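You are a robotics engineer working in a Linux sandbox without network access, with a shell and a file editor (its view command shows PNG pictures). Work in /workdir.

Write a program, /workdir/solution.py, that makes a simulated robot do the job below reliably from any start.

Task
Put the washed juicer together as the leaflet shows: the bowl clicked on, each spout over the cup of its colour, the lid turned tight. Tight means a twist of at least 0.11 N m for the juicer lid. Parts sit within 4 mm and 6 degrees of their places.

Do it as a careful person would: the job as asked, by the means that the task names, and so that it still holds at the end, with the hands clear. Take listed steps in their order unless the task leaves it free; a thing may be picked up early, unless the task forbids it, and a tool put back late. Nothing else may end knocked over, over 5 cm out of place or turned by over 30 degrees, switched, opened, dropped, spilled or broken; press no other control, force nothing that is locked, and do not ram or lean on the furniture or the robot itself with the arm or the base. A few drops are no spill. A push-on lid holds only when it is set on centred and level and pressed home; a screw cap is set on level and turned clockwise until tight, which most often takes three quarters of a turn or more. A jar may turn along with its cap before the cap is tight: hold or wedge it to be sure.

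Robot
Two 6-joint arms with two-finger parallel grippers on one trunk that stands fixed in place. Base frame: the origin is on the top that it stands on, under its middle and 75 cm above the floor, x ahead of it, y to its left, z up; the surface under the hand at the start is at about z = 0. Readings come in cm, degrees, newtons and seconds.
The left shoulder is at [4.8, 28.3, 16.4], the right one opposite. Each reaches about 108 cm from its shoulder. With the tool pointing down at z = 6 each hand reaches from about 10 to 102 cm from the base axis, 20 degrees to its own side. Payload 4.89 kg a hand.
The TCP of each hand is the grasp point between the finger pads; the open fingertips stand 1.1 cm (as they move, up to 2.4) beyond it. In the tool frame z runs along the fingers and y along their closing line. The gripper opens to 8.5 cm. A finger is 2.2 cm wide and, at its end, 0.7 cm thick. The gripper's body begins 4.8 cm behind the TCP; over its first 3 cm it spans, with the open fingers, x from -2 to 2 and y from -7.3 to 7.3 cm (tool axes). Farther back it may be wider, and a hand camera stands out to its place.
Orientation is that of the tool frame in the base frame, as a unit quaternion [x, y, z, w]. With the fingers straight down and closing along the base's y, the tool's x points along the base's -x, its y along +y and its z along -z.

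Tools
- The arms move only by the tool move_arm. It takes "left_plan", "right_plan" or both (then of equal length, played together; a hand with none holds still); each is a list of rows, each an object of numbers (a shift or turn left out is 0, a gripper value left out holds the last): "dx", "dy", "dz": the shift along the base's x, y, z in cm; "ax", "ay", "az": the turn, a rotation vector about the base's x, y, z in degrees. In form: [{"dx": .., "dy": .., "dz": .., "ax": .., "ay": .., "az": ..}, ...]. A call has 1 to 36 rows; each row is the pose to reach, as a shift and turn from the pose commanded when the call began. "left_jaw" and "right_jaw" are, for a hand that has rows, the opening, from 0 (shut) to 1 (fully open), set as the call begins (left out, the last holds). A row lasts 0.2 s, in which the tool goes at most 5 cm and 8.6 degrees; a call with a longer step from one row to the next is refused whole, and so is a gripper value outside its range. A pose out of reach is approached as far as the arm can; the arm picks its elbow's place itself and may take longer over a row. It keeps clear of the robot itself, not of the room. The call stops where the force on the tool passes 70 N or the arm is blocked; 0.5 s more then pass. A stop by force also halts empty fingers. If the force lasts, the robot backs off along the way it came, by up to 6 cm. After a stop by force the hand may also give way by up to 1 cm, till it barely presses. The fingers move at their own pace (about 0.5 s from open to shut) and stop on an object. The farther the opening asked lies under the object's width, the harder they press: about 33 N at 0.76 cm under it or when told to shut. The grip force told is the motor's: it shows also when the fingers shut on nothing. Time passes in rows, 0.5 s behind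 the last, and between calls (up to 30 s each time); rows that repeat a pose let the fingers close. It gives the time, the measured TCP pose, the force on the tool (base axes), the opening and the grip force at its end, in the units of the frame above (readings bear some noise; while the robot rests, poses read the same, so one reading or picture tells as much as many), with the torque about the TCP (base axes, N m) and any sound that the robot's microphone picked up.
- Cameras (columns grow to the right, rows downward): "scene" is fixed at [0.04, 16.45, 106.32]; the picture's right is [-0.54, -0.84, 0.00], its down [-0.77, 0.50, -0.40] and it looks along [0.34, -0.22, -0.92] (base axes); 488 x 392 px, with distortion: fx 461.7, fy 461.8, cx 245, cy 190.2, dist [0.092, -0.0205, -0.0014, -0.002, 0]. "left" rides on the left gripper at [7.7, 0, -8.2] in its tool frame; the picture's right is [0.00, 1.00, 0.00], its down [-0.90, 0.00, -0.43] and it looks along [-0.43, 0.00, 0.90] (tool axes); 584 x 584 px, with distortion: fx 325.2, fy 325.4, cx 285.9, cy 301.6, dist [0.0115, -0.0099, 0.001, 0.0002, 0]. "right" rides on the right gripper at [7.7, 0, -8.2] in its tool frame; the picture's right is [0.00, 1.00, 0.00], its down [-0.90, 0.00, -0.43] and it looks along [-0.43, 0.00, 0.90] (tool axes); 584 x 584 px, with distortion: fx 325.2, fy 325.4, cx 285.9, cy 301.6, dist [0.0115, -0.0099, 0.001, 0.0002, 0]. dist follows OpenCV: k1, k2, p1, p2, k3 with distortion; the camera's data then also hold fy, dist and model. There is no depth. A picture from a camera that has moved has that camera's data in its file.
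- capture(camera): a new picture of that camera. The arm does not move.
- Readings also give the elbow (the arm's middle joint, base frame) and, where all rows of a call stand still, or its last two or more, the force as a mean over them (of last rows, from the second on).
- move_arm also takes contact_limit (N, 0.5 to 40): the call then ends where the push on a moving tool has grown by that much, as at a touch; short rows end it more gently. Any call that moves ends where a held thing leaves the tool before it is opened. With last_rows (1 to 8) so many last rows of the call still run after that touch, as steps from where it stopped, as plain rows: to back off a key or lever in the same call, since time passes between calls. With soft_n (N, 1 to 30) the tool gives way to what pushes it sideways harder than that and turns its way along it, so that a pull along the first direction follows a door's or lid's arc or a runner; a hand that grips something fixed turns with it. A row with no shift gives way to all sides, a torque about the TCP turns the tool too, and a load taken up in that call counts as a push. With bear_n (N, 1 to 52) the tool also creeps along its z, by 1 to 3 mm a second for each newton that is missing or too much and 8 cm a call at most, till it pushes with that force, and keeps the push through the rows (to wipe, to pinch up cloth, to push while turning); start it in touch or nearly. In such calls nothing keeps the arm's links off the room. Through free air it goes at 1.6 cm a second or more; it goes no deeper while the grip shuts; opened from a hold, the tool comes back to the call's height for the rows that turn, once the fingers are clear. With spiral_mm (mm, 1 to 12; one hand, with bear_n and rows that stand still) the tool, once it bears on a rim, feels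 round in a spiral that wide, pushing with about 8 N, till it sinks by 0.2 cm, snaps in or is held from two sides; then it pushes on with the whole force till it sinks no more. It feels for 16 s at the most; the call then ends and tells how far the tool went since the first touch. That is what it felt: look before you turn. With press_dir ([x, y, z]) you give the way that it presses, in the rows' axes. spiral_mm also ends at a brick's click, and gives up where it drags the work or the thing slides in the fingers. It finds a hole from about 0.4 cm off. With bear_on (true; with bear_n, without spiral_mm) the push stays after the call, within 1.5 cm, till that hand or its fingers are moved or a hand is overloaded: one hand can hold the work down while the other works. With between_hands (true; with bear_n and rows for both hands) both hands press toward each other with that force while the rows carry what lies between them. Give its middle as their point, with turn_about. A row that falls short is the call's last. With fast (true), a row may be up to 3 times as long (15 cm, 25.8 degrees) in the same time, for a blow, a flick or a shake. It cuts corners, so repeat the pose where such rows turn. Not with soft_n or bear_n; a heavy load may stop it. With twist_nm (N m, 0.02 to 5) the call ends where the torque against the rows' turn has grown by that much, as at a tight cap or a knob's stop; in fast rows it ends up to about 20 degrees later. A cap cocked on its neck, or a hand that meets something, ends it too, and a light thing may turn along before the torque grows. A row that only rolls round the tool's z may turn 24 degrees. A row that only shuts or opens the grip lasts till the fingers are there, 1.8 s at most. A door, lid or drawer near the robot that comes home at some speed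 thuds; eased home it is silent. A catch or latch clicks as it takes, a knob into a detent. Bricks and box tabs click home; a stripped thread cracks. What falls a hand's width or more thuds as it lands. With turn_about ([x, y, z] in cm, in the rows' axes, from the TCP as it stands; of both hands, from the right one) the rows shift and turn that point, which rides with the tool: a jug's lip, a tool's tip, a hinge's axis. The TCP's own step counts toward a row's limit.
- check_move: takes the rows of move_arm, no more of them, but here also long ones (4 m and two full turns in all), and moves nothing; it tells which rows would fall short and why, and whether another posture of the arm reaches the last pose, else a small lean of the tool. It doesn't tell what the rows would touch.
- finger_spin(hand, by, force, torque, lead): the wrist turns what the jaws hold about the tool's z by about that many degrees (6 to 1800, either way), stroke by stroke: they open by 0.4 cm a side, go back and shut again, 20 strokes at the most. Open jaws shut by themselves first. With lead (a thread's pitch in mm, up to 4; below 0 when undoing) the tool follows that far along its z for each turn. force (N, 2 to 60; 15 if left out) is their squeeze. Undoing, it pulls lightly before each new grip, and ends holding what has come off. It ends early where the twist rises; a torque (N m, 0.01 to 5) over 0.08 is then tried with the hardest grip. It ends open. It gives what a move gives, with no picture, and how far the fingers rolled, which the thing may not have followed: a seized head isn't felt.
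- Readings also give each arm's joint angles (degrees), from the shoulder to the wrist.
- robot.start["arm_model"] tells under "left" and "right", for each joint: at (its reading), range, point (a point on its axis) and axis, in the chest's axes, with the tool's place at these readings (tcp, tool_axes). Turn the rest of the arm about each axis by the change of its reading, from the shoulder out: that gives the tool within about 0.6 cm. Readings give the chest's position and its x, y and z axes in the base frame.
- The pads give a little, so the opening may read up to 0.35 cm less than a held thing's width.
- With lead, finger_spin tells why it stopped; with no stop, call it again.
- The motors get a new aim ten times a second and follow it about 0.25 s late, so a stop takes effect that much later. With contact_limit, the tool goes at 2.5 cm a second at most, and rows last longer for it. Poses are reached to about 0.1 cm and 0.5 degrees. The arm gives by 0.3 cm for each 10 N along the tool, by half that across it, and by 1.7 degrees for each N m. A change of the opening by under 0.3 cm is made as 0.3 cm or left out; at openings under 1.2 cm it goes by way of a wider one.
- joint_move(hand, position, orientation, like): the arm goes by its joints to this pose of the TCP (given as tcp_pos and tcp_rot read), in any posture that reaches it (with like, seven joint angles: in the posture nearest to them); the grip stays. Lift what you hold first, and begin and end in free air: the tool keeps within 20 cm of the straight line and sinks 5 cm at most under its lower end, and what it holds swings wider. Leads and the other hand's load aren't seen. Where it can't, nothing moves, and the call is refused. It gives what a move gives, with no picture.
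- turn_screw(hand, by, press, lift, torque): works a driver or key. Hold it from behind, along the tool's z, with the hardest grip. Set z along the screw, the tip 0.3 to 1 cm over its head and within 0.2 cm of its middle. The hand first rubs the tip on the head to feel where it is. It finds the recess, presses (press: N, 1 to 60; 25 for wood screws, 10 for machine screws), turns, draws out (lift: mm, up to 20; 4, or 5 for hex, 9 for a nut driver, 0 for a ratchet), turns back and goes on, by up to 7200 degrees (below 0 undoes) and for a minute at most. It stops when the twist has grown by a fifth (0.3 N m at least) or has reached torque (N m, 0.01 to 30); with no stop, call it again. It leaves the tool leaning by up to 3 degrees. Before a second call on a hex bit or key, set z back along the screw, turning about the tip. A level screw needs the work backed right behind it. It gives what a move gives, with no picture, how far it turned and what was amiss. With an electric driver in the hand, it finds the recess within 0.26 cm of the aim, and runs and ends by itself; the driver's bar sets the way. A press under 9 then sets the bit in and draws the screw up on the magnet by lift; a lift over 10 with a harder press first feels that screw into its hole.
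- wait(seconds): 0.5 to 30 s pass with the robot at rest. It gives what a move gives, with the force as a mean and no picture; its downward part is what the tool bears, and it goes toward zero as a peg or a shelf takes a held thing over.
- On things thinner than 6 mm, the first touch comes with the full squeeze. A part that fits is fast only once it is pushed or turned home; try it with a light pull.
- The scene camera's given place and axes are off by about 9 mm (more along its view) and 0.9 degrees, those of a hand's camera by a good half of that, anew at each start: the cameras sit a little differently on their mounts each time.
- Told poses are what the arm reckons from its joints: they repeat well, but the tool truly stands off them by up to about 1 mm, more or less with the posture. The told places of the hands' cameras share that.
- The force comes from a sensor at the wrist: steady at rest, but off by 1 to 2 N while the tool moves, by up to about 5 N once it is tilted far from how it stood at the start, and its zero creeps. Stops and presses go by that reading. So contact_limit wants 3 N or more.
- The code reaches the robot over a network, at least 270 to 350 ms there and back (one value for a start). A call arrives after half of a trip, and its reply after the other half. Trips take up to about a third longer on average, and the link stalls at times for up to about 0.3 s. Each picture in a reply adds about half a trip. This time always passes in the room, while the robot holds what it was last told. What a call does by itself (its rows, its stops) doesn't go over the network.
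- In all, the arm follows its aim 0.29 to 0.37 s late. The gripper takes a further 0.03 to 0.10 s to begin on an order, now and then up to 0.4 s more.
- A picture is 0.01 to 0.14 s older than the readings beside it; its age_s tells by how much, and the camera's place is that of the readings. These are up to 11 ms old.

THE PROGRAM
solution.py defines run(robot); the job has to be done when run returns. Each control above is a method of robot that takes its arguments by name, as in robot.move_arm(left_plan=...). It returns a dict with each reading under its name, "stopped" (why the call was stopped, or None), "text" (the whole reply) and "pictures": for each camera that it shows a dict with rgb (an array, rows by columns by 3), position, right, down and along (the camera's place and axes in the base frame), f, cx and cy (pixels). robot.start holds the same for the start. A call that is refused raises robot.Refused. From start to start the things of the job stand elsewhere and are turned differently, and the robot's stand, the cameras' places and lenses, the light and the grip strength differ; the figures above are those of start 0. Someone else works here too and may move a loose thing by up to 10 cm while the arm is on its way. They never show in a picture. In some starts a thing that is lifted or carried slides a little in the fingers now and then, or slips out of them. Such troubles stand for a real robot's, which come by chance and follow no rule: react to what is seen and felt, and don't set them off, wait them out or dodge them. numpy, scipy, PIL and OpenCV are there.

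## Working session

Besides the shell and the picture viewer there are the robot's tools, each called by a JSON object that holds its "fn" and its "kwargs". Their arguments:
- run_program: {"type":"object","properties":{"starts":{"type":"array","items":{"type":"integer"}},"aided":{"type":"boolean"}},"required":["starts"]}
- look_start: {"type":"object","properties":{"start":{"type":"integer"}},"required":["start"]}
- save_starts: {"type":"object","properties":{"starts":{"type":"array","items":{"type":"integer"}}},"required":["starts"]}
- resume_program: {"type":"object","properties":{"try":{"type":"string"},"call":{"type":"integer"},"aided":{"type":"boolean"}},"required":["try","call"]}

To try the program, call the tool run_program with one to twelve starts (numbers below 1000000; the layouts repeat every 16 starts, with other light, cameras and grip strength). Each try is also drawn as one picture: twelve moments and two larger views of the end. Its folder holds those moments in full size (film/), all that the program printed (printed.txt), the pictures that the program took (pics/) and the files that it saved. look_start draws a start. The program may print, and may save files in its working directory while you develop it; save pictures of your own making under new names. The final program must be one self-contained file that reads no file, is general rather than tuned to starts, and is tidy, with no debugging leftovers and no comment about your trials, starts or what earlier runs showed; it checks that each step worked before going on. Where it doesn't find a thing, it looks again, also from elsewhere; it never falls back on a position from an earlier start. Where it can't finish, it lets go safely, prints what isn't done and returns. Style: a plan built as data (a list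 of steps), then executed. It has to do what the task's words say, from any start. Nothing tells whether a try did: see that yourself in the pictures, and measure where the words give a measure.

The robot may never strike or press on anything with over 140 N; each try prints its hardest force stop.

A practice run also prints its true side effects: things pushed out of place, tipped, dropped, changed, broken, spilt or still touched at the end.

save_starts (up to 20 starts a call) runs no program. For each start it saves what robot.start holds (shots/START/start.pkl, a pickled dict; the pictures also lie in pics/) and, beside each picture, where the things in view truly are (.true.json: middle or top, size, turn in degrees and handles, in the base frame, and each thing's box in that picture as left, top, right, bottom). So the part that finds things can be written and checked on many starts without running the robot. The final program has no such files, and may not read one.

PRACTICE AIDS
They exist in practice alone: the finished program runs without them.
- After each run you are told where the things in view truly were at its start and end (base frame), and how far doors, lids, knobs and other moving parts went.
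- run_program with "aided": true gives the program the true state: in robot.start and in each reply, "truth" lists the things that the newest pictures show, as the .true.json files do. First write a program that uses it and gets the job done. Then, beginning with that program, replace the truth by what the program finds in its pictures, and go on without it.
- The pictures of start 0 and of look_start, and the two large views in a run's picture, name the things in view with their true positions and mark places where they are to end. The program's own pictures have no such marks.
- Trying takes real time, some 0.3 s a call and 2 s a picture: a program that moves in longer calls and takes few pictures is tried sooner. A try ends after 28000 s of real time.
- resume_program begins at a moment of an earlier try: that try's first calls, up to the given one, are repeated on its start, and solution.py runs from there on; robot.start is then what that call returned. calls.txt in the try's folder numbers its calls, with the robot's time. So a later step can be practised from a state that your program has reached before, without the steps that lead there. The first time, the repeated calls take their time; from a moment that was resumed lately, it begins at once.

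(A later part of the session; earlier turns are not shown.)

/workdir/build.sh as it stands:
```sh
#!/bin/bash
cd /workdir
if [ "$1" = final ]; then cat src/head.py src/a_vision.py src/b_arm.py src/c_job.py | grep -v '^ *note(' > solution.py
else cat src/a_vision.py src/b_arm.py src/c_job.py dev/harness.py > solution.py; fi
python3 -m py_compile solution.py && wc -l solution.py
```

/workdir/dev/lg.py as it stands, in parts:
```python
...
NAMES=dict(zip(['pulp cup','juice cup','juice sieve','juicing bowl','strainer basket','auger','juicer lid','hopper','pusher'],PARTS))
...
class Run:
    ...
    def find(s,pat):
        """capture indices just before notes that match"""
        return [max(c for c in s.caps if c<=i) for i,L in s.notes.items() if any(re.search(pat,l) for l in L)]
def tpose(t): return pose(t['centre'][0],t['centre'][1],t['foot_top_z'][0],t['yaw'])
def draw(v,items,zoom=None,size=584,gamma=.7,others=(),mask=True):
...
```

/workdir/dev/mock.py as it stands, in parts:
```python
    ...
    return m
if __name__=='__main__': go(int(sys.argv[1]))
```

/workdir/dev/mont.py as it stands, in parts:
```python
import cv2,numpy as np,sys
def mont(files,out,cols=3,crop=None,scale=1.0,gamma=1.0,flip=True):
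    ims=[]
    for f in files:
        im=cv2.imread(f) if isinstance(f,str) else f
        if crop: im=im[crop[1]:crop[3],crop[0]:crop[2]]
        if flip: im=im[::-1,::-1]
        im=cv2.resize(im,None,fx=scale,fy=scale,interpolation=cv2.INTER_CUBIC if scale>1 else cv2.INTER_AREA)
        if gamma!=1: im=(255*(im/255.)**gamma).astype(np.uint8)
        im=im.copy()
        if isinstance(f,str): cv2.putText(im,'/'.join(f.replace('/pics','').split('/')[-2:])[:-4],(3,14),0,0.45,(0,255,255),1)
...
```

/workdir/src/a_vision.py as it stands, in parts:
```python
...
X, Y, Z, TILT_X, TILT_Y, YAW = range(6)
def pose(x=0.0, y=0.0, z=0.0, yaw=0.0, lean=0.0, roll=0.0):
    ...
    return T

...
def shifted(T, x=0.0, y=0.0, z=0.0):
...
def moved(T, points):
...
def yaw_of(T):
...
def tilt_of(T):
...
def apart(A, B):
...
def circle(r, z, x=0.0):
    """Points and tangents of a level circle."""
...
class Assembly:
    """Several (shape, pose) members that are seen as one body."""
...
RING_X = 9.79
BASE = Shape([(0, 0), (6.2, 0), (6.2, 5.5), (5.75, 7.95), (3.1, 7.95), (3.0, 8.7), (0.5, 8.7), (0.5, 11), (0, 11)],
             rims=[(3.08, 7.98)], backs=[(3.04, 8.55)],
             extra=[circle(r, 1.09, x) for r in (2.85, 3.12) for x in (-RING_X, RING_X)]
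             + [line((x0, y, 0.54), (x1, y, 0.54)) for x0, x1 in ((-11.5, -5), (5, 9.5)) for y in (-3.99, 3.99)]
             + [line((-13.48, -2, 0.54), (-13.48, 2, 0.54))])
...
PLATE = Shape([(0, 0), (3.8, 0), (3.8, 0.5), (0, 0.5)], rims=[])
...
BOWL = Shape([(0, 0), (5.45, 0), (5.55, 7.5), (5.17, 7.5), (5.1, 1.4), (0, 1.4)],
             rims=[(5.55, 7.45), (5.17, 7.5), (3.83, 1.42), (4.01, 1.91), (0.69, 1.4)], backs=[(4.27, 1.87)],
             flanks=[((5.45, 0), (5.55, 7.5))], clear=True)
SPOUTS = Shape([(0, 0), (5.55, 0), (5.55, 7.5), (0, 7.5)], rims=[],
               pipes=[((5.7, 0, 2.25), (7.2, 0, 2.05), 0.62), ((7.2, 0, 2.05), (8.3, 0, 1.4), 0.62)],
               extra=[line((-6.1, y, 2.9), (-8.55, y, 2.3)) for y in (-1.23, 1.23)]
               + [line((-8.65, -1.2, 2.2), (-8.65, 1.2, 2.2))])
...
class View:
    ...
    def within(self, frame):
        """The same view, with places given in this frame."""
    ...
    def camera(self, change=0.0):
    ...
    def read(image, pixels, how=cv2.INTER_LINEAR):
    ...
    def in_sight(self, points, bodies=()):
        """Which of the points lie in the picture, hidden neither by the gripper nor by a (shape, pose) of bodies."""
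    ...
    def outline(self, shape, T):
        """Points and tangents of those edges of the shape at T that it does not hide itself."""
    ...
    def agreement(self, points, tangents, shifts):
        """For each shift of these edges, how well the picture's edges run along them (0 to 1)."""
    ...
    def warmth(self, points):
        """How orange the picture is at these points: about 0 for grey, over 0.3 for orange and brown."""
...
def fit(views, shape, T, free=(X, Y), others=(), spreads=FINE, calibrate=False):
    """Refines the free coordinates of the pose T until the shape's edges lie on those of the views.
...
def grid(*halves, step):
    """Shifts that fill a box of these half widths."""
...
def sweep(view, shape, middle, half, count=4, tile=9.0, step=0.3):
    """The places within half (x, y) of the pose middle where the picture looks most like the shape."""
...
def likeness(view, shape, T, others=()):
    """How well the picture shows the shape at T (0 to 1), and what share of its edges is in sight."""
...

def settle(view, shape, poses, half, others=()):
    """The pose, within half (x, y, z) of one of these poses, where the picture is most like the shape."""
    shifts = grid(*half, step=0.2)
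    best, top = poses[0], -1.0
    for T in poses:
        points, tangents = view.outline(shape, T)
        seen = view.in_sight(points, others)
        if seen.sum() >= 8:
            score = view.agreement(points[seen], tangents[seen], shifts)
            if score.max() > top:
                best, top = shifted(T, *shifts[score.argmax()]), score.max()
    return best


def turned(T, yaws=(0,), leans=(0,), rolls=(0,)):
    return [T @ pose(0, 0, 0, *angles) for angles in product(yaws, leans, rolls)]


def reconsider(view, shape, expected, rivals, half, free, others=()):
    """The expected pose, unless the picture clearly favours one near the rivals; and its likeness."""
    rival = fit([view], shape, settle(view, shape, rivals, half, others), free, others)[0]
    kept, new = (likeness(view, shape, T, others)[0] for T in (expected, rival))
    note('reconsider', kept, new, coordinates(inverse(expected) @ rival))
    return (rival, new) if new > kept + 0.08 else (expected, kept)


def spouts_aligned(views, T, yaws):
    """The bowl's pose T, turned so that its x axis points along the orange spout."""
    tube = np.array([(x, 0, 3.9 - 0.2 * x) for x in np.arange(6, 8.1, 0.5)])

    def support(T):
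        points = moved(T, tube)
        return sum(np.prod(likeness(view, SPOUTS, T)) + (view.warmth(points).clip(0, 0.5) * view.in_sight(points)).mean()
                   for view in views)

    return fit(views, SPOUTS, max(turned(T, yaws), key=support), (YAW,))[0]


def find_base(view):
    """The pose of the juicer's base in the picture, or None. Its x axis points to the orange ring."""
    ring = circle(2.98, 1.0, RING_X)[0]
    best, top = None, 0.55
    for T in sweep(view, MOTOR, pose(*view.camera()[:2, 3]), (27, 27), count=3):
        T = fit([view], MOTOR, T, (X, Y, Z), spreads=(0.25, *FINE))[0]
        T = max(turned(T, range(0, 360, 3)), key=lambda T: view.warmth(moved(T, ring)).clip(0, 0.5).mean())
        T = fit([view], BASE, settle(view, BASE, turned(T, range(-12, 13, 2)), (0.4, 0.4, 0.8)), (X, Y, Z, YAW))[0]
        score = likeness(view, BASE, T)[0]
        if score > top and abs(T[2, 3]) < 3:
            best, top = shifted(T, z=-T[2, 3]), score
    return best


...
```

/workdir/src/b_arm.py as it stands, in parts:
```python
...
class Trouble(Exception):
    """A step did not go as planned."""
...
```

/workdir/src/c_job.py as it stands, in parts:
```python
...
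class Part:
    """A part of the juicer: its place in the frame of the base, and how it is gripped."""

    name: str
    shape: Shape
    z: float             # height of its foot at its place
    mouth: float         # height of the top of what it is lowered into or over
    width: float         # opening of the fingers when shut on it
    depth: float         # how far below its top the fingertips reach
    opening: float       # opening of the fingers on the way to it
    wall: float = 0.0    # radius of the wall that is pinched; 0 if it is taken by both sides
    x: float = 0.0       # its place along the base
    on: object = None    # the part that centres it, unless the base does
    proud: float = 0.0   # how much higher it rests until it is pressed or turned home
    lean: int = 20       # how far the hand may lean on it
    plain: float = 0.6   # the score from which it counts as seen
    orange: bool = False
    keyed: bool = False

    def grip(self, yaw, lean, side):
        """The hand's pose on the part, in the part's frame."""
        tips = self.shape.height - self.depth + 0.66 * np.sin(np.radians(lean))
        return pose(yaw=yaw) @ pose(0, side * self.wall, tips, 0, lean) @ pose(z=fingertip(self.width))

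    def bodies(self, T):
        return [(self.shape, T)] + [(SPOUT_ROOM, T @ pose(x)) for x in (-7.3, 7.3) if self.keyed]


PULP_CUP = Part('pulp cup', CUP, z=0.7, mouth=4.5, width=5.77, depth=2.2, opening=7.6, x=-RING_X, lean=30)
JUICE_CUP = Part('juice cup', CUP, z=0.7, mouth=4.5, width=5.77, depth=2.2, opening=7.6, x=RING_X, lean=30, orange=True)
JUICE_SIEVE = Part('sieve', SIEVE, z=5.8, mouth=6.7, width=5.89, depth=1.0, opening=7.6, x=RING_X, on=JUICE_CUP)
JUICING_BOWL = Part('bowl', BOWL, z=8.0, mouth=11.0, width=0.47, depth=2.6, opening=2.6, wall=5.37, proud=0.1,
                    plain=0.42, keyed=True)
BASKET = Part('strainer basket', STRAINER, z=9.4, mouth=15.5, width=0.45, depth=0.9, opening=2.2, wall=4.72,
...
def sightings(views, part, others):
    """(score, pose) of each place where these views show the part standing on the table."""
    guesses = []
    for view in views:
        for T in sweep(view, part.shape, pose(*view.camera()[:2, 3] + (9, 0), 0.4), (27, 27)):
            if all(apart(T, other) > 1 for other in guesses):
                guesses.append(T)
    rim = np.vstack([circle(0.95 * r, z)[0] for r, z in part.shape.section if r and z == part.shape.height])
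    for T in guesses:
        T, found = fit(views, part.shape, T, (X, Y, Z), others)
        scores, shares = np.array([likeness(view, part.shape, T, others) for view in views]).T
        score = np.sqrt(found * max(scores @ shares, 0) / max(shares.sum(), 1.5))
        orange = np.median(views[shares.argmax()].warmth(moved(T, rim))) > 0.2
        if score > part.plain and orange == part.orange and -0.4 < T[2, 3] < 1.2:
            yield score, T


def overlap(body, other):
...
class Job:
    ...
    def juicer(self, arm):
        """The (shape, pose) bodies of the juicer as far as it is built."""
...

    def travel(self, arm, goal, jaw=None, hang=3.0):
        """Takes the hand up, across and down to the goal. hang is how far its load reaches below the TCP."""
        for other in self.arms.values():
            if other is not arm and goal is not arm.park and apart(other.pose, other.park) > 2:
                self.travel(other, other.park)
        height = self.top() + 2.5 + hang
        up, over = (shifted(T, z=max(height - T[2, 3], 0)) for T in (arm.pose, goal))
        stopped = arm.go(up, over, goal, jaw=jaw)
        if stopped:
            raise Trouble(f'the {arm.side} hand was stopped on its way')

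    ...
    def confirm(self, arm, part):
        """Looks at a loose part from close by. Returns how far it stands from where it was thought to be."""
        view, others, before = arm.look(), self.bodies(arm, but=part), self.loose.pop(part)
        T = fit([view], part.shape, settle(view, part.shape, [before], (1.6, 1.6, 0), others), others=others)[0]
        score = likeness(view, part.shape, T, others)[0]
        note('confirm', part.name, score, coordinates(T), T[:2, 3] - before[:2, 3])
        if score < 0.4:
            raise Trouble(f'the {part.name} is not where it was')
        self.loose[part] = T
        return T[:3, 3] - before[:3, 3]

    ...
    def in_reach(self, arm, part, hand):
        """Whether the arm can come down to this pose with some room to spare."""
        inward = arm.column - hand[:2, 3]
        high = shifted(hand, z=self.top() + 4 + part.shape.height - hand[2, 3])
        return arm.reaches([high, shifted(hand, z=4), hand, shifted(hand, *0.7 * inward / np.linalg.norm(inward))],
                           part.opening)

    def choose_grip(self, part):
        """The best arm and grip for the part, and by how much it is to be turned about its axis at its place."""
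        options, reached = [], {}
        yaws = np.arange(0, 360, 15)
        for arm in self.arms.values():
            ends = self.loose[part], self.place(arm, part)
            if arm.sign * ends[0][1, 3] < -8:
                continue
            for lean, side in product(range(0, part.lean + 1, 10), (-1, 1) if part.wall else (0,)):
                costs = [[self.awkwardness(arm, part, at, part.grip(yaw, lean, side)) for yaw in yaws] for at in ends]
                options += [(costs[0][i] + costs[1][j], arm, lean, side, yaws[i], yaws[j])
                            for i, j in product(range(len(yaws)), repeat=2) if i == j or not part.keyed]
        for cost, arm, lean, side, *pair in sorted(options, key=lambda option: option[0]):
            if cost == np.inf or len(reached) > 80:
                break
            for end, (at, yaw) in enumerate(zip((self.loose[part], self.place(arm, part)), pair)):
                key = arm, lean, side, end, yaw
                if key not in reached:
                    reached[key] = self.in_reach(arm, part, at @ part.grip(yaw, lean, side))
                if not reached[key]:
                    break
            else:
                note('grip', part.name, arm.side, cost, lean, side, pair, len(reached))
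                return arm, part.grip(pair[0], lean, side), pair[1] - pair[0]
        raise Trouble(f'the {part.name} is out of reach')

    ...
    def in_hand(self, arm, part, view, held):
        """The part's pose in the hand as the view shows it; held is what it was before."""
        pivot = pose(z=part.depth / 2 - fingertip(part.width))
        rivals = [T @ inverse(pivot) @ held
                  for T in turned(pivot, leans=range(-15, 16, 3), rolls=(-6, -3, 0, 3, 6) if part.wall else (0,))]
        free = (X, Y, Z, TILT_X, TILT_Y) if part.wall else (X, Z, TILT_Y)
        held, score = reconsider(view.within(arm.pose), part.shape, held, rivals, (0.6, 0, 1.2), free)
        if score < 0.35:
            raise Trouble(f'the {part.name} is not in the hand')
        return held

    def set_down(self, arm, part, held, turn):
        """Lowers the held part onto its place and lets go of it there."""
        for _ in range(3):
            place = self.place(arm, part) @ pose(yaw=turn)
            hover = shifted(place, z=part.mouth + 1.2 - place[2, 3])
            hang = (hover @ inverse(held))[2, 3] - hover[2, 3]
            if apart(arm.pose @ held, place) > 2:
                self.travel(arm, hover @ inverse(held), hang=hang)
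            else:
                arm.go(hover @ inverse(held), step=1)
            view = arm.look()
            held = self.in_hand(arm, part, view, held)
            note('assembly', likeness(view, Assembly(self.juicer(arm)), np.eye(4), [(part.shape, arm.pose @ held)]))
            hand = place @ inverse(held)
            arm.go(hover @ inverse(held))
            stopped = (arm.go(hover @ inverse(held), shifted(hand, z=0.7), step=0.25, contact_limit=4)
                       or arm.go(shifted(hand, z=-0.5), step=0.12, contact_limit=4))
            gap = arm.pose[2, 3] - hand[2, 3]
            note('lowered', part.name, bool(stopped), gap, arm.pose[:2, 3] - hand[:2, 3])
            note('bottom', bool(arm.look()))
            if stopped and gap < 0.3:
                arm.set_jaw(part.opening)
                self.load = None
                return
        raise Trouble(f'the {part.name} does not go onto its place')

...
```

View /workdir/pics/a.png

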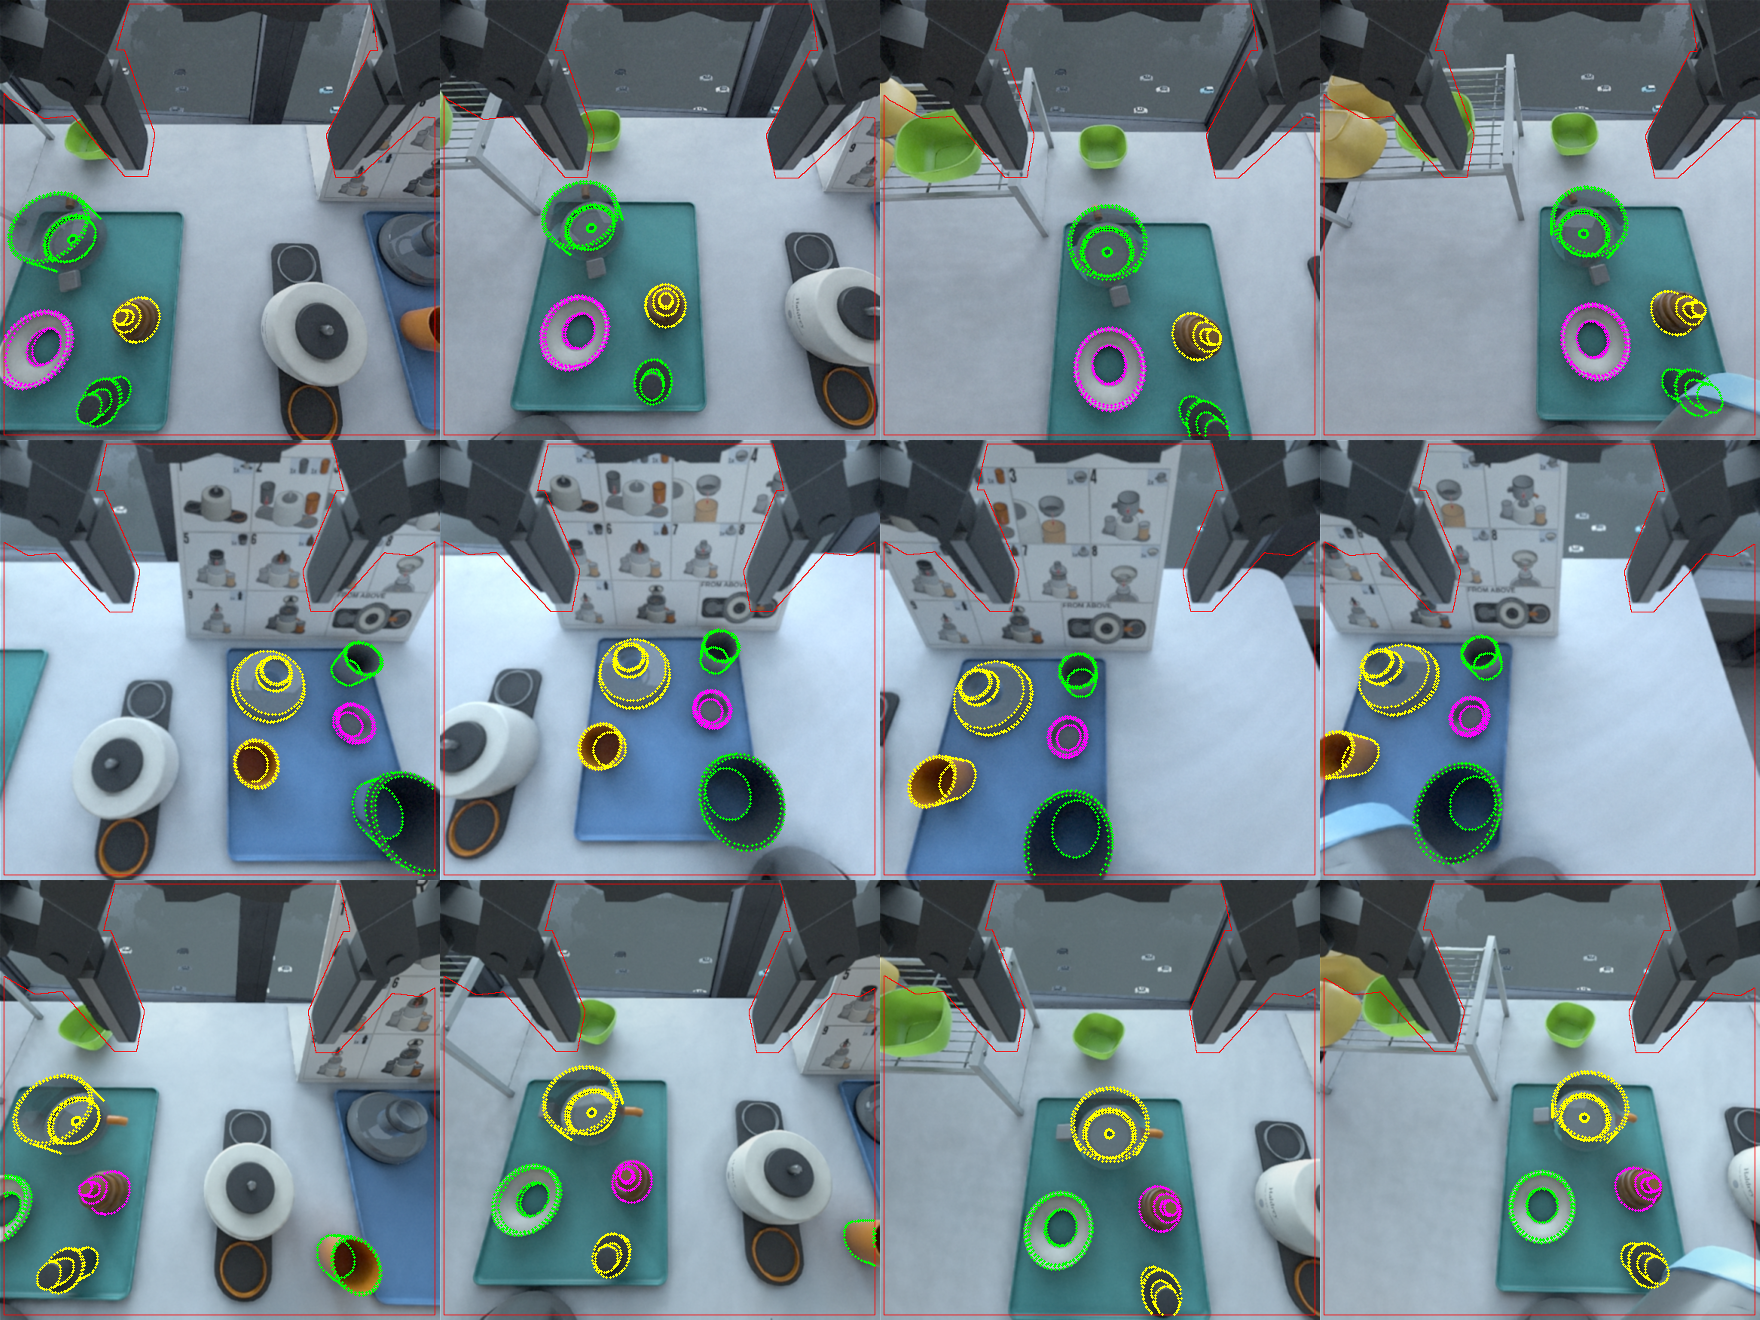

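```bash
cd /workdir/dev && cat > t10.py <<'E'
from lg import *
from multiprocessing import Pool
def one(d):
    R=Run(d); out=[]
    for k in R.find('^hits')[:2]:
        vs=[R.view(i) for i in [c for c in R.caps if c<=k][-4:]]; truth={}
        for i in R.caps:
            if i<=R.find('^hits')[1]: truth.update({t['name']:t for t in R.log[i][2].get('truth') or []})
        base=R.base[vs[0].side]; others=[(BASE,base)]+[(PLATE,base@pose(x)) for x in(-RING_X,RING_X)]
        real=[(p.shape,tpose(truth[n])) for n,p in NAMES.items() if n in truth]+others
        for n,p in NAMES.items():
            guesses=[]
            for view in vs:
                for T in sweep(view,p.shape,pose(*view.camera()[:2,3]+(9,0),.4),(27,27)):
                    if all(apart(T,o)>1 for o in guesses): guesses.append(T)
            rim=np.vstack([circle(.95*r,z)[0] for r,z in p.shape.section if r and z==p.shape.height])
            mine=n in truth and truth[n]['centre'][1]*(1 if vs[0].side=='left' else -1)>0; got=False
            for T0 in guesses:
                T,q=fit(vs,p.shape,T0,(X,Y,Z),others); L,sh=np.array([likeness(v,p.shape,T,others) for v in vs]).T
                l=L@sh/max(sh.sum(),1.5); w=np.median(vs[sh.argmax()].warmth(moved(T,rim)))
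                if (w>.2)!=p.orange: continue
                e=apart(T,tpose(truth[n])) if n in truth else 99
                kind='true' if e<.5 else 'near' if e<3 else 'on' if any(overlap((p.shape,T),b) for b in real) else 'false'
                if kind=='true' and not mine: continue
                got|=kind=='true'
                out.append((d[4:],vs[0].side,n,kind,l,q,T[:3,3],e))
            if mine and not got: out.append((d[4:],vs[0].side,n,'MISS',0,0,[g[:2,3]-truth[n]['centre'][:2] for g in guesses if apart(g,tpose(truth[n]))<3],0))
    return out
if __name__=='__main__':
    O=sum(Pool(2).map(one,sys.argv[1:]),[]); pickle.dump(O,open('/tmp/t10.pkl','wb'))
    for n in NAMES:
        print(n)
        for kind,sg in(('true',1),('near',-1),('on',-1),('false',-1)):
            L=sorted([o for o in O if o[2]==n and o[3]==kind and -.4<o[6][2]<1.2],key=lambda o:sg*o[4])[:3]
            print('   ',kind,' | '.join(f'{o[0]} {o[4]:.2f} {o[5]:.2f} {o[6].round(1)}' for o in L))
    print([o for o in O if o[3]=='MISS'])
E
time python3 t10.py 010_start{3,5,6,8,12,15}
```

```text
pulp cup
    true start15 0.70 0.35 [ 40.9 -34.1   0.1] | start12 0.75 0.49 [ 40.5 -34.    0.3] | start5 0.77 0.60 [ 41.5 -26.8   0.4]
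    near 
    on start3 0.64 0.35 [ 43.1 -25.1   0.6] | start5 0.58 0.28 [18.6  9.9  0.5] | start5 0.57 0.28 [ 38.4 -14.6   0.2]
    false start8 0.24 0.19 [57.4 29.2  0.1] | start8 0.18 0.18 [57.5 30.  -0.3] | start6 0.16 0.17 [ 62.  -25.5   0.7]
juice cup
    true start12 0.84 0.64 [ 19.3 -20.1   0.4] | start6 0.87 0.58 [27.  -3.3 -0. ] | start15 0.88 0.49 [ 25.9 -16.4   0.4]
    near 
    on start12 0.58 0.33 [39.   3.3 -0.1] | start15 0.54 0.23 [16.8 -1.7 -0.4] | start15 0.52 0.29 [17.   3.9 -0.4]
    false start3 0.32 0.23 [61.3 32.6 -0.2] | start12 0.29 0.19 [55.3 38.5  0.2] | start5 0.24 0.15 [55.7 39.4  0.5]
juice sieve
    true start15 0.83 0.51 [ 31.7 -32.6   0.4] | start12 0.85 0.70 [ 31.3 -32.4   0.4] | start8 0.90 0.79 [ 36.6 -42.7   0.3]
    near 
    on start12 0.82 0.49 [41.1  7.  -0.3] | start5 0.78 0.44 [37.4  7.7  0.1] | start8 0.75 0.35 [39.7  3.8  0.3]
    false start5 0.61 0.49 [ 50.6 -34.9   1.1] | start15 0.57 0.29 [ 50.6 -38.8   1.1] | start12 0.56 0.38 [ 50.6 -39.3   1.1]
juicing bowl
    true start6 0.70 0.37 [39.2 44.4 -0.2] | start3 0.72 0.47 [42.8 27.6  0.4] | start8 0.73 0.44 [45.4 22.2  0.3]
    near 
    on start6 0.53 0.34 [38.3 12.3  0.5] | start5 0.42 0.16 [24.5 45.   0.2] | start6 0.41 0.17 [22.  46.3  0.7]
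    false start8 0.39 0.18 [58.  28.9  0.5] | start8 0.31 0.18 [58.1 27.4  0.6] | start5 0.29 0.15 [54.2 39.   0.2]
strainer basket
    true start12 0.76 0.58 [ 18.5 -30.9   0.4] | start15 0.77 0.52 [ 19.9 -34.2   0.3] | start5 0.79 0.66 [ 20.5 -27.4   0.3]
    near 
    on start3 0.48 0.29 [ 41.1 -26.8   0.5] | start12 0.45 0.19 [30.   8.5  1. ] | start6 0.44 0.28 [39.2 43.9  0.5]
    false start8 0.56 0.23 [59.8 28.3  0.1] | start8 0.51 0.18 [60.6 29.  -0.2] | start3 0.50 0.19 [58.9 31.6  0.3]
auger
    true start8 0.58 0.49 [32.3 14.8  0.4] | start3 0.60 0.54 [31.7 20.3  0.4] | start15 0.65 0.52 [27.1 25.5  0.6]
    near 
    on start15 0.29 0.18 [ 26.2 -16.5   0.3] | start8 0.29 0.19 [ 27.8 -30.3   0.3] | start15 0.27 0.17 [ 26.5 -15.4   0.3]
    false start15 0.15 0.22 [55.5 71.8  0.8]
juicer lid
    true start12 0.75 0.53 [ 36.3 -20.3   0.5] | start15 0.77 0.43 [ 38.2 -19.8   0.4] | start8 0.82 0.69 [ 43.1 -29.9   0.4]
    near start15 0.27 0.27 [ 37.8 -18.   -0.3]
    on start8 0.41 0.51 [39.2 -6.4  0.8] | start5 0.35 0.21 [ 40.6 -27.6   0.1] | start5 0.35 0.20 [ 40.6 -26.8  -0. ]
    false start6 0.26 0.26 [ 52.7 -36.5   0.7] | start5 0.26 0.29 [ 52.5 -37.3   0.4] | start12 0.20 0.17 [ 51.4 -25.1  -0.1]
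hopper
    true start5 0.81 0.29 [24.9 44.   0.2] | start15 0.91 0.69 [23.5 37.9  0.6] | start8 0.91 0.55 [30.  32.   0.4]
    near 
    on start8 0.56 0.29 [45.5 22.2 -0.3] | start6 0.55 0.32 [39.2 44.6 -0.1] | start8 0.55 0.25 [ 38.2 -15.2   0.1]
    false start15 0.46 0.26 [61.1 39.2  0.8] | start12 0.45 0.20 [60.9 39.9  0.3] | start15 0.34 0.20 [60.3 39.9  0.6]
pusher
    true start15 0.60 0.50 [18.1 27.   0.7] | start12 0.65 0.54 [18.4 26.4  0.4] | start3 0.75 0.58 [22.7 21.9  0.4]
    near 
    on start5 0.47 0.24 [25.  44.2 -0.3] | start5 0.46 0.29 [27.5 30.4  0.2] | start12 0.45 0.32 [27.  25.4  0.1]
    false start6 0.43 0.38 [ 49.3 -34.   -0.4] | start8 0.36 0.35 [ 53.7 -49.1   0.2] | start5 0.35 0.34 [ 48.4 -34.5   0.4]
[]
real	0m41.194s
user	1m21.052s
sys	0m0.601s
```

```bash
cd /workdir && python3 - <<'E'
s=open('src/a_vision.py').read()
a=s.index("def settle("); b=s.index("def turned(")
s=s[:a]+'''def settle(views, shape, poses, half, others=()):
    """The pose, within half (x, y, z) of one of these poses, where the pictures are most like the shape."""
    shifts = grid(*half, step=0.2)
    best, top = poses[0], 0.0
    for T in poses:
        score = np.zeros(len(shifts))
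        for view in views:
            points, tangents = view.outline(shape, T)
            seen = view.in_sight(points, others)
            if seen.sum() >= 8:
                score += view.agreement(points[seen], tangents[seen], shifts)
        if score.max() > top:
            best, top = shifted(T, *shifts[score.argmax()]), score.max()
    return best


'''+s[b:]
s=s.replace("settle(view, shape, rivals","settle([view], shape, rivals").replace("settle(view, BASE","settle([view], BASE")
open('src/a_vision.py','w').write(s)
s=open('src/c_job.py').read()
s=s.replace("settle(view, part.shape, [before]","settle([view], part.shape, [before]")
s=s.replace('''        T, found = fit(views, part.shape, T, (X, Y, Z), others)
''','''        T, found = fit(views, part.shape, settle(views, part.shape, [T], (0.6, 0.6, 0.4)), (X, Y, Z), others)
''')
s=s.replace("score = np.sqrt(found * max(scores @ shares, 0) / max(shares.sum(), 1.5))","score = (found + scores @ shares / max(shares.sum(), 1.5)) / 2")
s=s.replace("-0.4 < T[2, 3] < 1.2","-0.4 < T[2, 3] < 1")
s=s.replace("plain: float = 0.6 ","plain: float = 0.44").replace("proud=0.1,\n                    plain=0.42, keyed=True)","proud=0.1,\n                    keyed=True)").replace(" plain=0.42,","").replace("lean=30,\n                     plain=0.5)","lean=30)").replace("x=RING_X, on=JUICE_CUP)","x=RING_X, on=JUICE_CUP,\n                   plain=0.58)")
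open('src/c_job.py','w').write(s)
E
cd dev && cat > t11.py <<'E'
from lg import *
ims=[]
for d in sys.argv[1:]:
    R=Run(d); print(d)
    for n,p in NAMES.items():
        c=R.find('^confirm '+p.name)
        if len(c)<2: continue
        v=R.view(c[-2]); t=v.truth[n]; T0=tpose(t)
        o=[]
        for dz in(-.25,0,.25):
            T=settle([v],p.shape,[shifted(T0,z=dz)],(1.6,1.6,0.2)); T,q=fit([v],p.shape,T,(X,Y,Z)); o.append(T[:3,3]-T0[:3,3])
        print('  ',n,*o)
    c=[i for i in R.find('^reconsider') if i>R.find('^confirm bowl')[-1]][:2] if R.find('^confirm bowl') else []
    for i in c:
        v=R.view(i); t=v.truth['juicing bowl']; T=pose(*t['centre'][:2],t['centre'][2]-3.75,t['yaw'])
        T=fit([v],BOWL,settle([v],BOWL,turned(T,(0,),(-3,0,3),(-3,0,3)),(.4,.4,.4)),range(5))[0]
        Q=spouts_aligned([v],T@pose(yaw=3),range(-8,9,2)); print('   hand',t['yaw'],t['tilt'],round(yaw_of(Q),1),round(tilt_of(Q),1),np.array(likeness(v,SPOUTS,Q)))
        ims.append(draw(v,[(BOWL,Q),(SPOUTS,Q)],size=400))
mont(ims[:12],'/workdir/pics/a.png',cols=4)
E
python3 t11.py 010_start{3,5,8,12,15}
```

```text
010_start3
   pulp cup [-0.1  -0.09  0.01] [-0.1  -0.09  0.01] [-0.1  -0.09  0.01]
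   juice cup [-0.06 -0.11  0.01] [-0.06 -0.11  0.01] [-0.06 -0.11  0.01]
   juice sieve [-0.13 -0.   -0.  ] [-0.13 -0.   -0.  ] [-0.13 -0.   -0.  ]
   juicing bowl [ 0.    0.   -0.02] [-0.    0.   -0.01] [ 0.    0.   -0.01]
   hand -92.0 1 -92.8 0.9 [0.8 1. ]
   hand 179.0 1 179.2 0.6 [0.88 1.  ]
010_start5
   pulp cup [0.07 0.01 0.03] [0.07 0.01 0.04] [0.07 0.01 0.04]
   juice cup [ 0.17  0.03 -0.1 ] [ 0.17  0.03 -0.1 ] [ 0.17  0.03 -0.1 ]
   juice sieve [0.1  0.04 0.02] [0.1  0.04 0.02] [0.1  0.04 0.02]
   juicing bowl [0.15 0.15 0.03] [0.15 0.15 0.03] [0.15 0.15 0.03]
   hand -89.0 0 -89.2 0.6 [0.83 1.  ]
   hand 178.0 1 178.1 0.7 [0.89 1.  ]
010_start8
   pulp cup [-0.05 -0.1   0.03] [-0.04 -0.1   0.03] [-0.04 -0.1   0.03]
   juice cup [-0.03 -0.08  0.  ] [-0.03 -0.08  0.01] [-0.03 -0.08  0.01]
   juice sieve [-0.05 -0.09  0.01] [-0.05 -0.09  0.01] [-0.05 -0.09  0.01]
   juicing bowl [-0.03 -0.07 -0.02] [-0.03 -0.07 -0.02] [-0.03 -0.07 -0.02]
   strainer basket [-0.01 -0.12  0.05] [-0.01 -0.12  0.05] [-0.01 -0.12  0.05]
   hand 100.0 0 100.3 0.1 [0.88 1.  ]
   hand -94.0 0 -94.0 0.5 [0.89 1.  ]
010_start12
   pulp cup [ 0.03 -0.04  0.07] [ 0.03 -0.04  0.07] [ 0.03 -0.04  0.07]
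   juice cup [0.08 0.   0.05] [0.09 0.   0.05] [0.08 0.   0.05]
   juice sieve [ 0.05 -0.02  0.05] [ 0.05 -0.02  0.05] [ 0.05 -0.02  0.05]
   juicing bowl [0.11 0.15 0.01] [0.11 0.15 0.01] [0.11 0.15 0.01]
   hand -89.0 0 -89.6 0.0 [0.8 1. ]
   hand -4.0 0 -5.1 0.6 [0.85 1.  ]
010_start15
   pulp cup [0.04 0.04 0.07] [0.05 0.03 0.07] [0.05 0.03 0.07]
   juice cup [0.07 0.08 0.07] [0.08 0.08 0.06] [0.07 0.08 0.07]
   juice sieve [0.07 0.04 0.06] [0.07 0.04 0.06] [0.07 0.04 0.05]
   juicing bowl [-0.05  0.15 -0.05] [-0.05  0.15 -0.05] [-0.05  0.15 -0.05]
   strainer basket [0.11 0.02 0.03] [0.11 0.02 0.03] [0.11 0.02 0.03]
   hand 14.0 1 13.9 0.4 [0.82 1.  ]
   hand 176.0 3 175.8 3.1 [0.8 1. ]
```

View /workdir/pics/a.png

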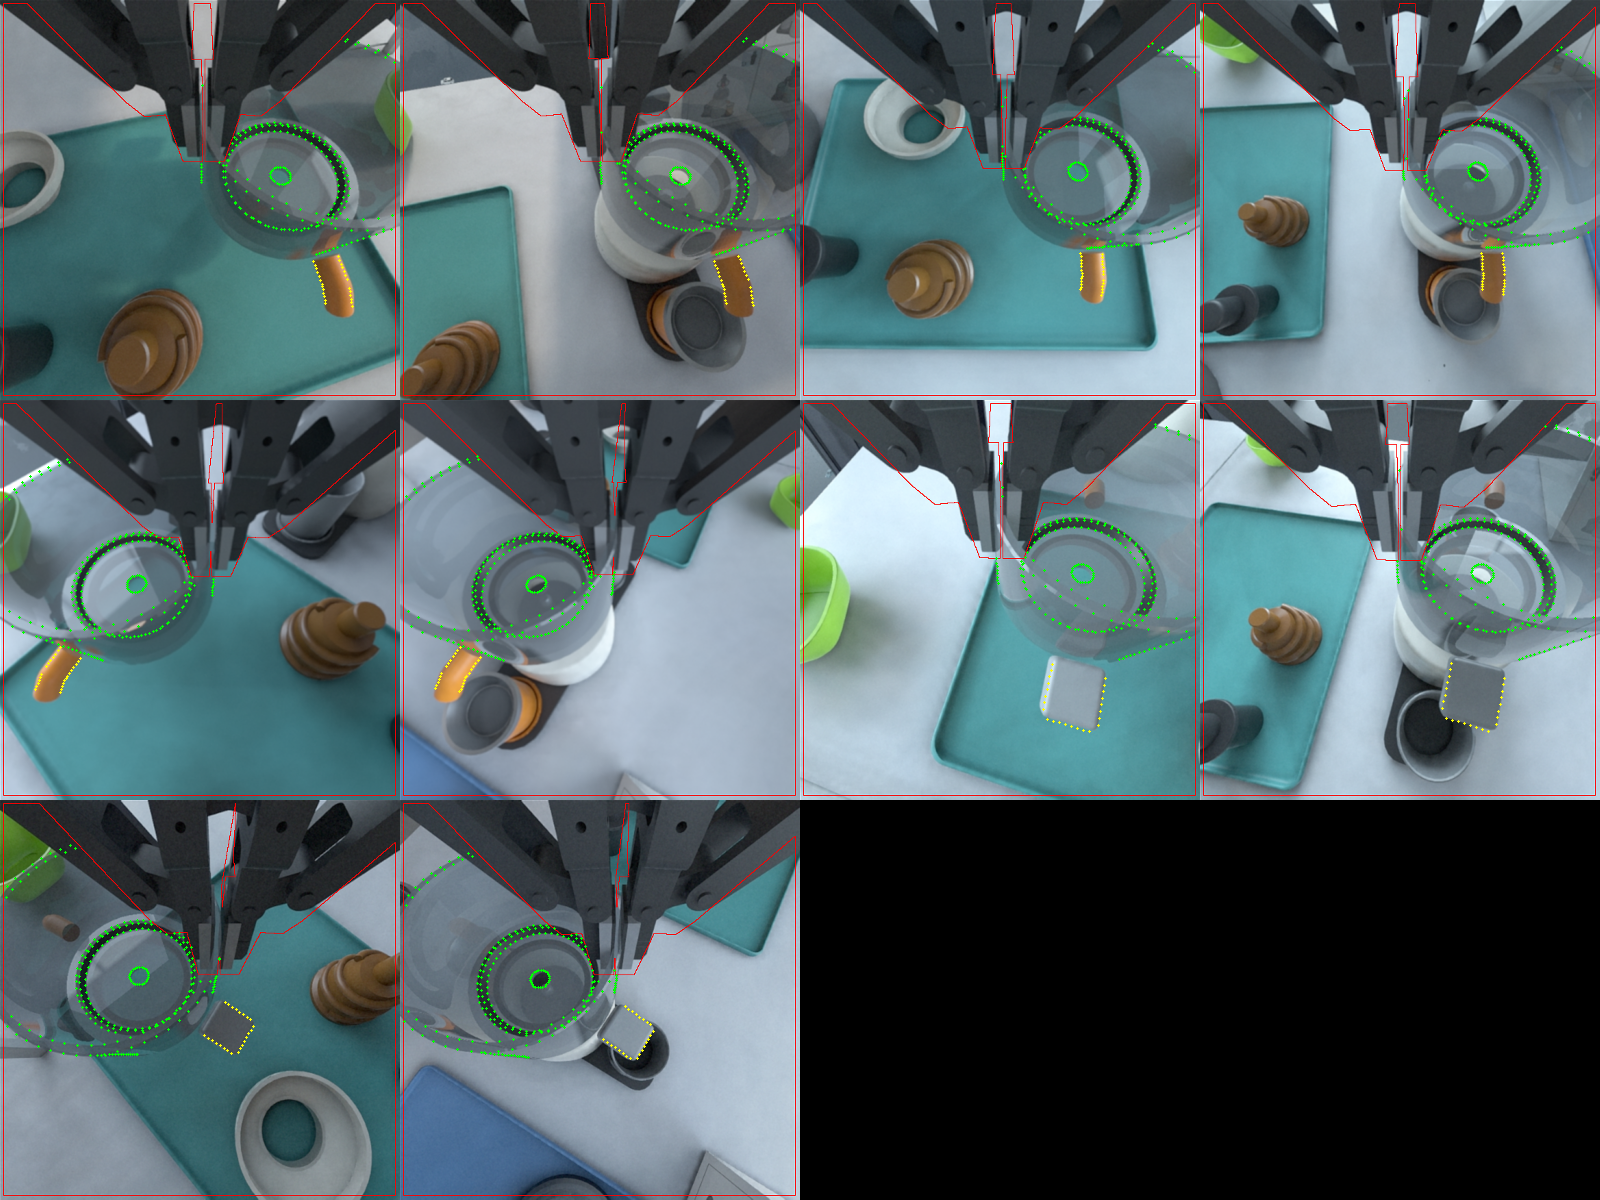

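```bash
cd /workdir && python3 - <<'E'
s=open('src/a_vision.py').read()
a=s.index("def spouts_aligned("); b=s.index("def find_base(")
s=s[:a]+'''def spouts_aligned(views, T, yaws):
    """The bowl's pose T, turned about its axis (by about one of the yaws) so that x points along the orange spout."""
    views = [view.within(T) for view in views]
    tube = np.array([(x, 0, 3.9 - 0.2 * x) for x in np.arange(6, 8.1, 0.5)])

    def support(turn):
        points = moved(turn, tube)
        edges = sum(np.prod(likeness(view, SPOUTS, turn)) for view in views)
        return edges + sum((view.warmth(points).clip(0, 0.5) * view.in_sight(points)).mean() for view in views)

    return T @ fit(views, SPOUTS, max((pose(yaw=yaw) for yaw in yaws), key=support), (YAW,))[0]


'''+s[b:]
open('src/a_vision.py','w').write(s)
s=open('src/c_job.py').read()
s=s.replace('''    def travel(self, arm, goal, jaw=None, hang=3.0):
        """Takes the hand up, across and down to the goal. hang is how far its load reaches below the TCP."""
        for other in self.arms.values():
            if other is not arm and goal is not arm.park and apart(other.pose, other.park) > 2:
                self.travel(other, other.park)
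''','''    def make_room(self, arm):
        for other in self.arms.values():
            if other is not arm and apart(other.pose, other.park) > 2:
                self.travel(other, other.park)

    def travel(self, arm, goal, jaw=None, hang=3.0):
        """Takes the hand up, across and down to the goal. hang is how far its load reaches below the TCP."""
        if goal is not arm.park:
            self.make_room(arm)
''')
s=s.replace('''        inward = arm.column - hand[:2, 3]
''','''        self.make_room(arm)
        inward = arm.column - hand[:2, 3]
''')
s=s.replace('''        T = fit([view], part.shape, settle([view], part.shape, [before], (1.6, 1.6, 0), others), others=others)[0]
''','''        T = fit([view], part.shape, settle([view], part.shape, [before], (1.6, 1.6, 0.2), others), (X, Y, Z), others)[0]
''')
s=s.replace('''        held, score = reconsider(view.within(arm.pose), part.shape, held, rivals, (0.6, 0, 1.2), free)
        if score < 0.35:
            raise Trouble(f'the {part.name} is not in the hand')
        return held
''','''        view = view.within(arm.pose)
        held, score = reconsider(view, part.shape, held, rivals, (0.6, 0, 1.2), free)
        if score < 0.35:
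            raise Trouble(f'the {part.name} is not in the hand')
        return spouts_aligned([view], held, range(-10, 11, 2)) if part.keyed else held
''')
s=s.replace("lean, side, pair, len(reached))","lean, side, [int(p) for p in pair], len(reached))")
s=s.replace("note('assembly', likeness(view, Assembly(self.juicer(arm)), np.eye(4), [(part.shape, arm.pose @ held)]))","note('assembly', np.array(likeness(view, Assembly(self.juicer(arm)), np.eye(4), [(part.shape, arm.pose @ held)])))")
open('src/c_job.py','w').write(s)
E
./build.sh && cd dev && timeout 570 python3 mock.py 6
cat > /workdir/dev/sum.sh <<'E'
#!/bin/bash
# compact notes of a run
for d in "$@"; do echo == $d; grep '#' /workdir/runs/$d/trace.txt | grep -v -e 'bottom' -e '# hits' -e '# base' | sed 's/  */ /g; s/reconsider/rc/; s/confirm [a-z ]*/cf /; s/assembly/as/; s/\[ /[/g; s/ \]/]/g; s/0\.\([0-9]\)/.\1/g' | awk '{printf "%s;", substr($0,4,90)} /check|Trouble/{print ""}'; echo; done
E
chmod +x /workdir/dev/sum.sh
```

```text
1013 solution.py
The juicer is put together.
robot s 438 cpu 30
   pulp cup [-9.8100e+00  4.0000e-02  7.0000e-01  1.0494e+02  0.0000e+00  0.0000e+00]
   juice cup [ 9.760e+00  2.000e-02  7.000e-01 -9.107e+01  0.000e+00  0.000e+00]
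   sieve [ 9.790e+00  2.000e-02  5.800e+00 -8.806e+01  0.000e+00  0.000e+00]
   bowl [-0.01 -0.06  8.   -0.03  0.    0.  ]
   strainer basket [0.0000e+00 4.0000e-02 9.4000e+00 1.1994e+02 0.0000e+00 0.0000e+00]
   auger [-6.0000e-02  3.0000e-02  9.4000e+00  1.0493e+02  0.0000e+00  0.0000e+00]
   lid [-6.0000e-02  0.0000e+00  1.4700e+01  1.4294e+02  0.0000e+00  0.0000e+00]
   hopper [-4.0000e-02  2.0000e-02  2.0900e+01 -1.1907e+02  0.0000e+00  0.0000e+00]
   pusher [-7.0000e-02  1.0000e-02  1.7450e+01  1.1993e+02  0.0000e+00  0.0000e+00]
```

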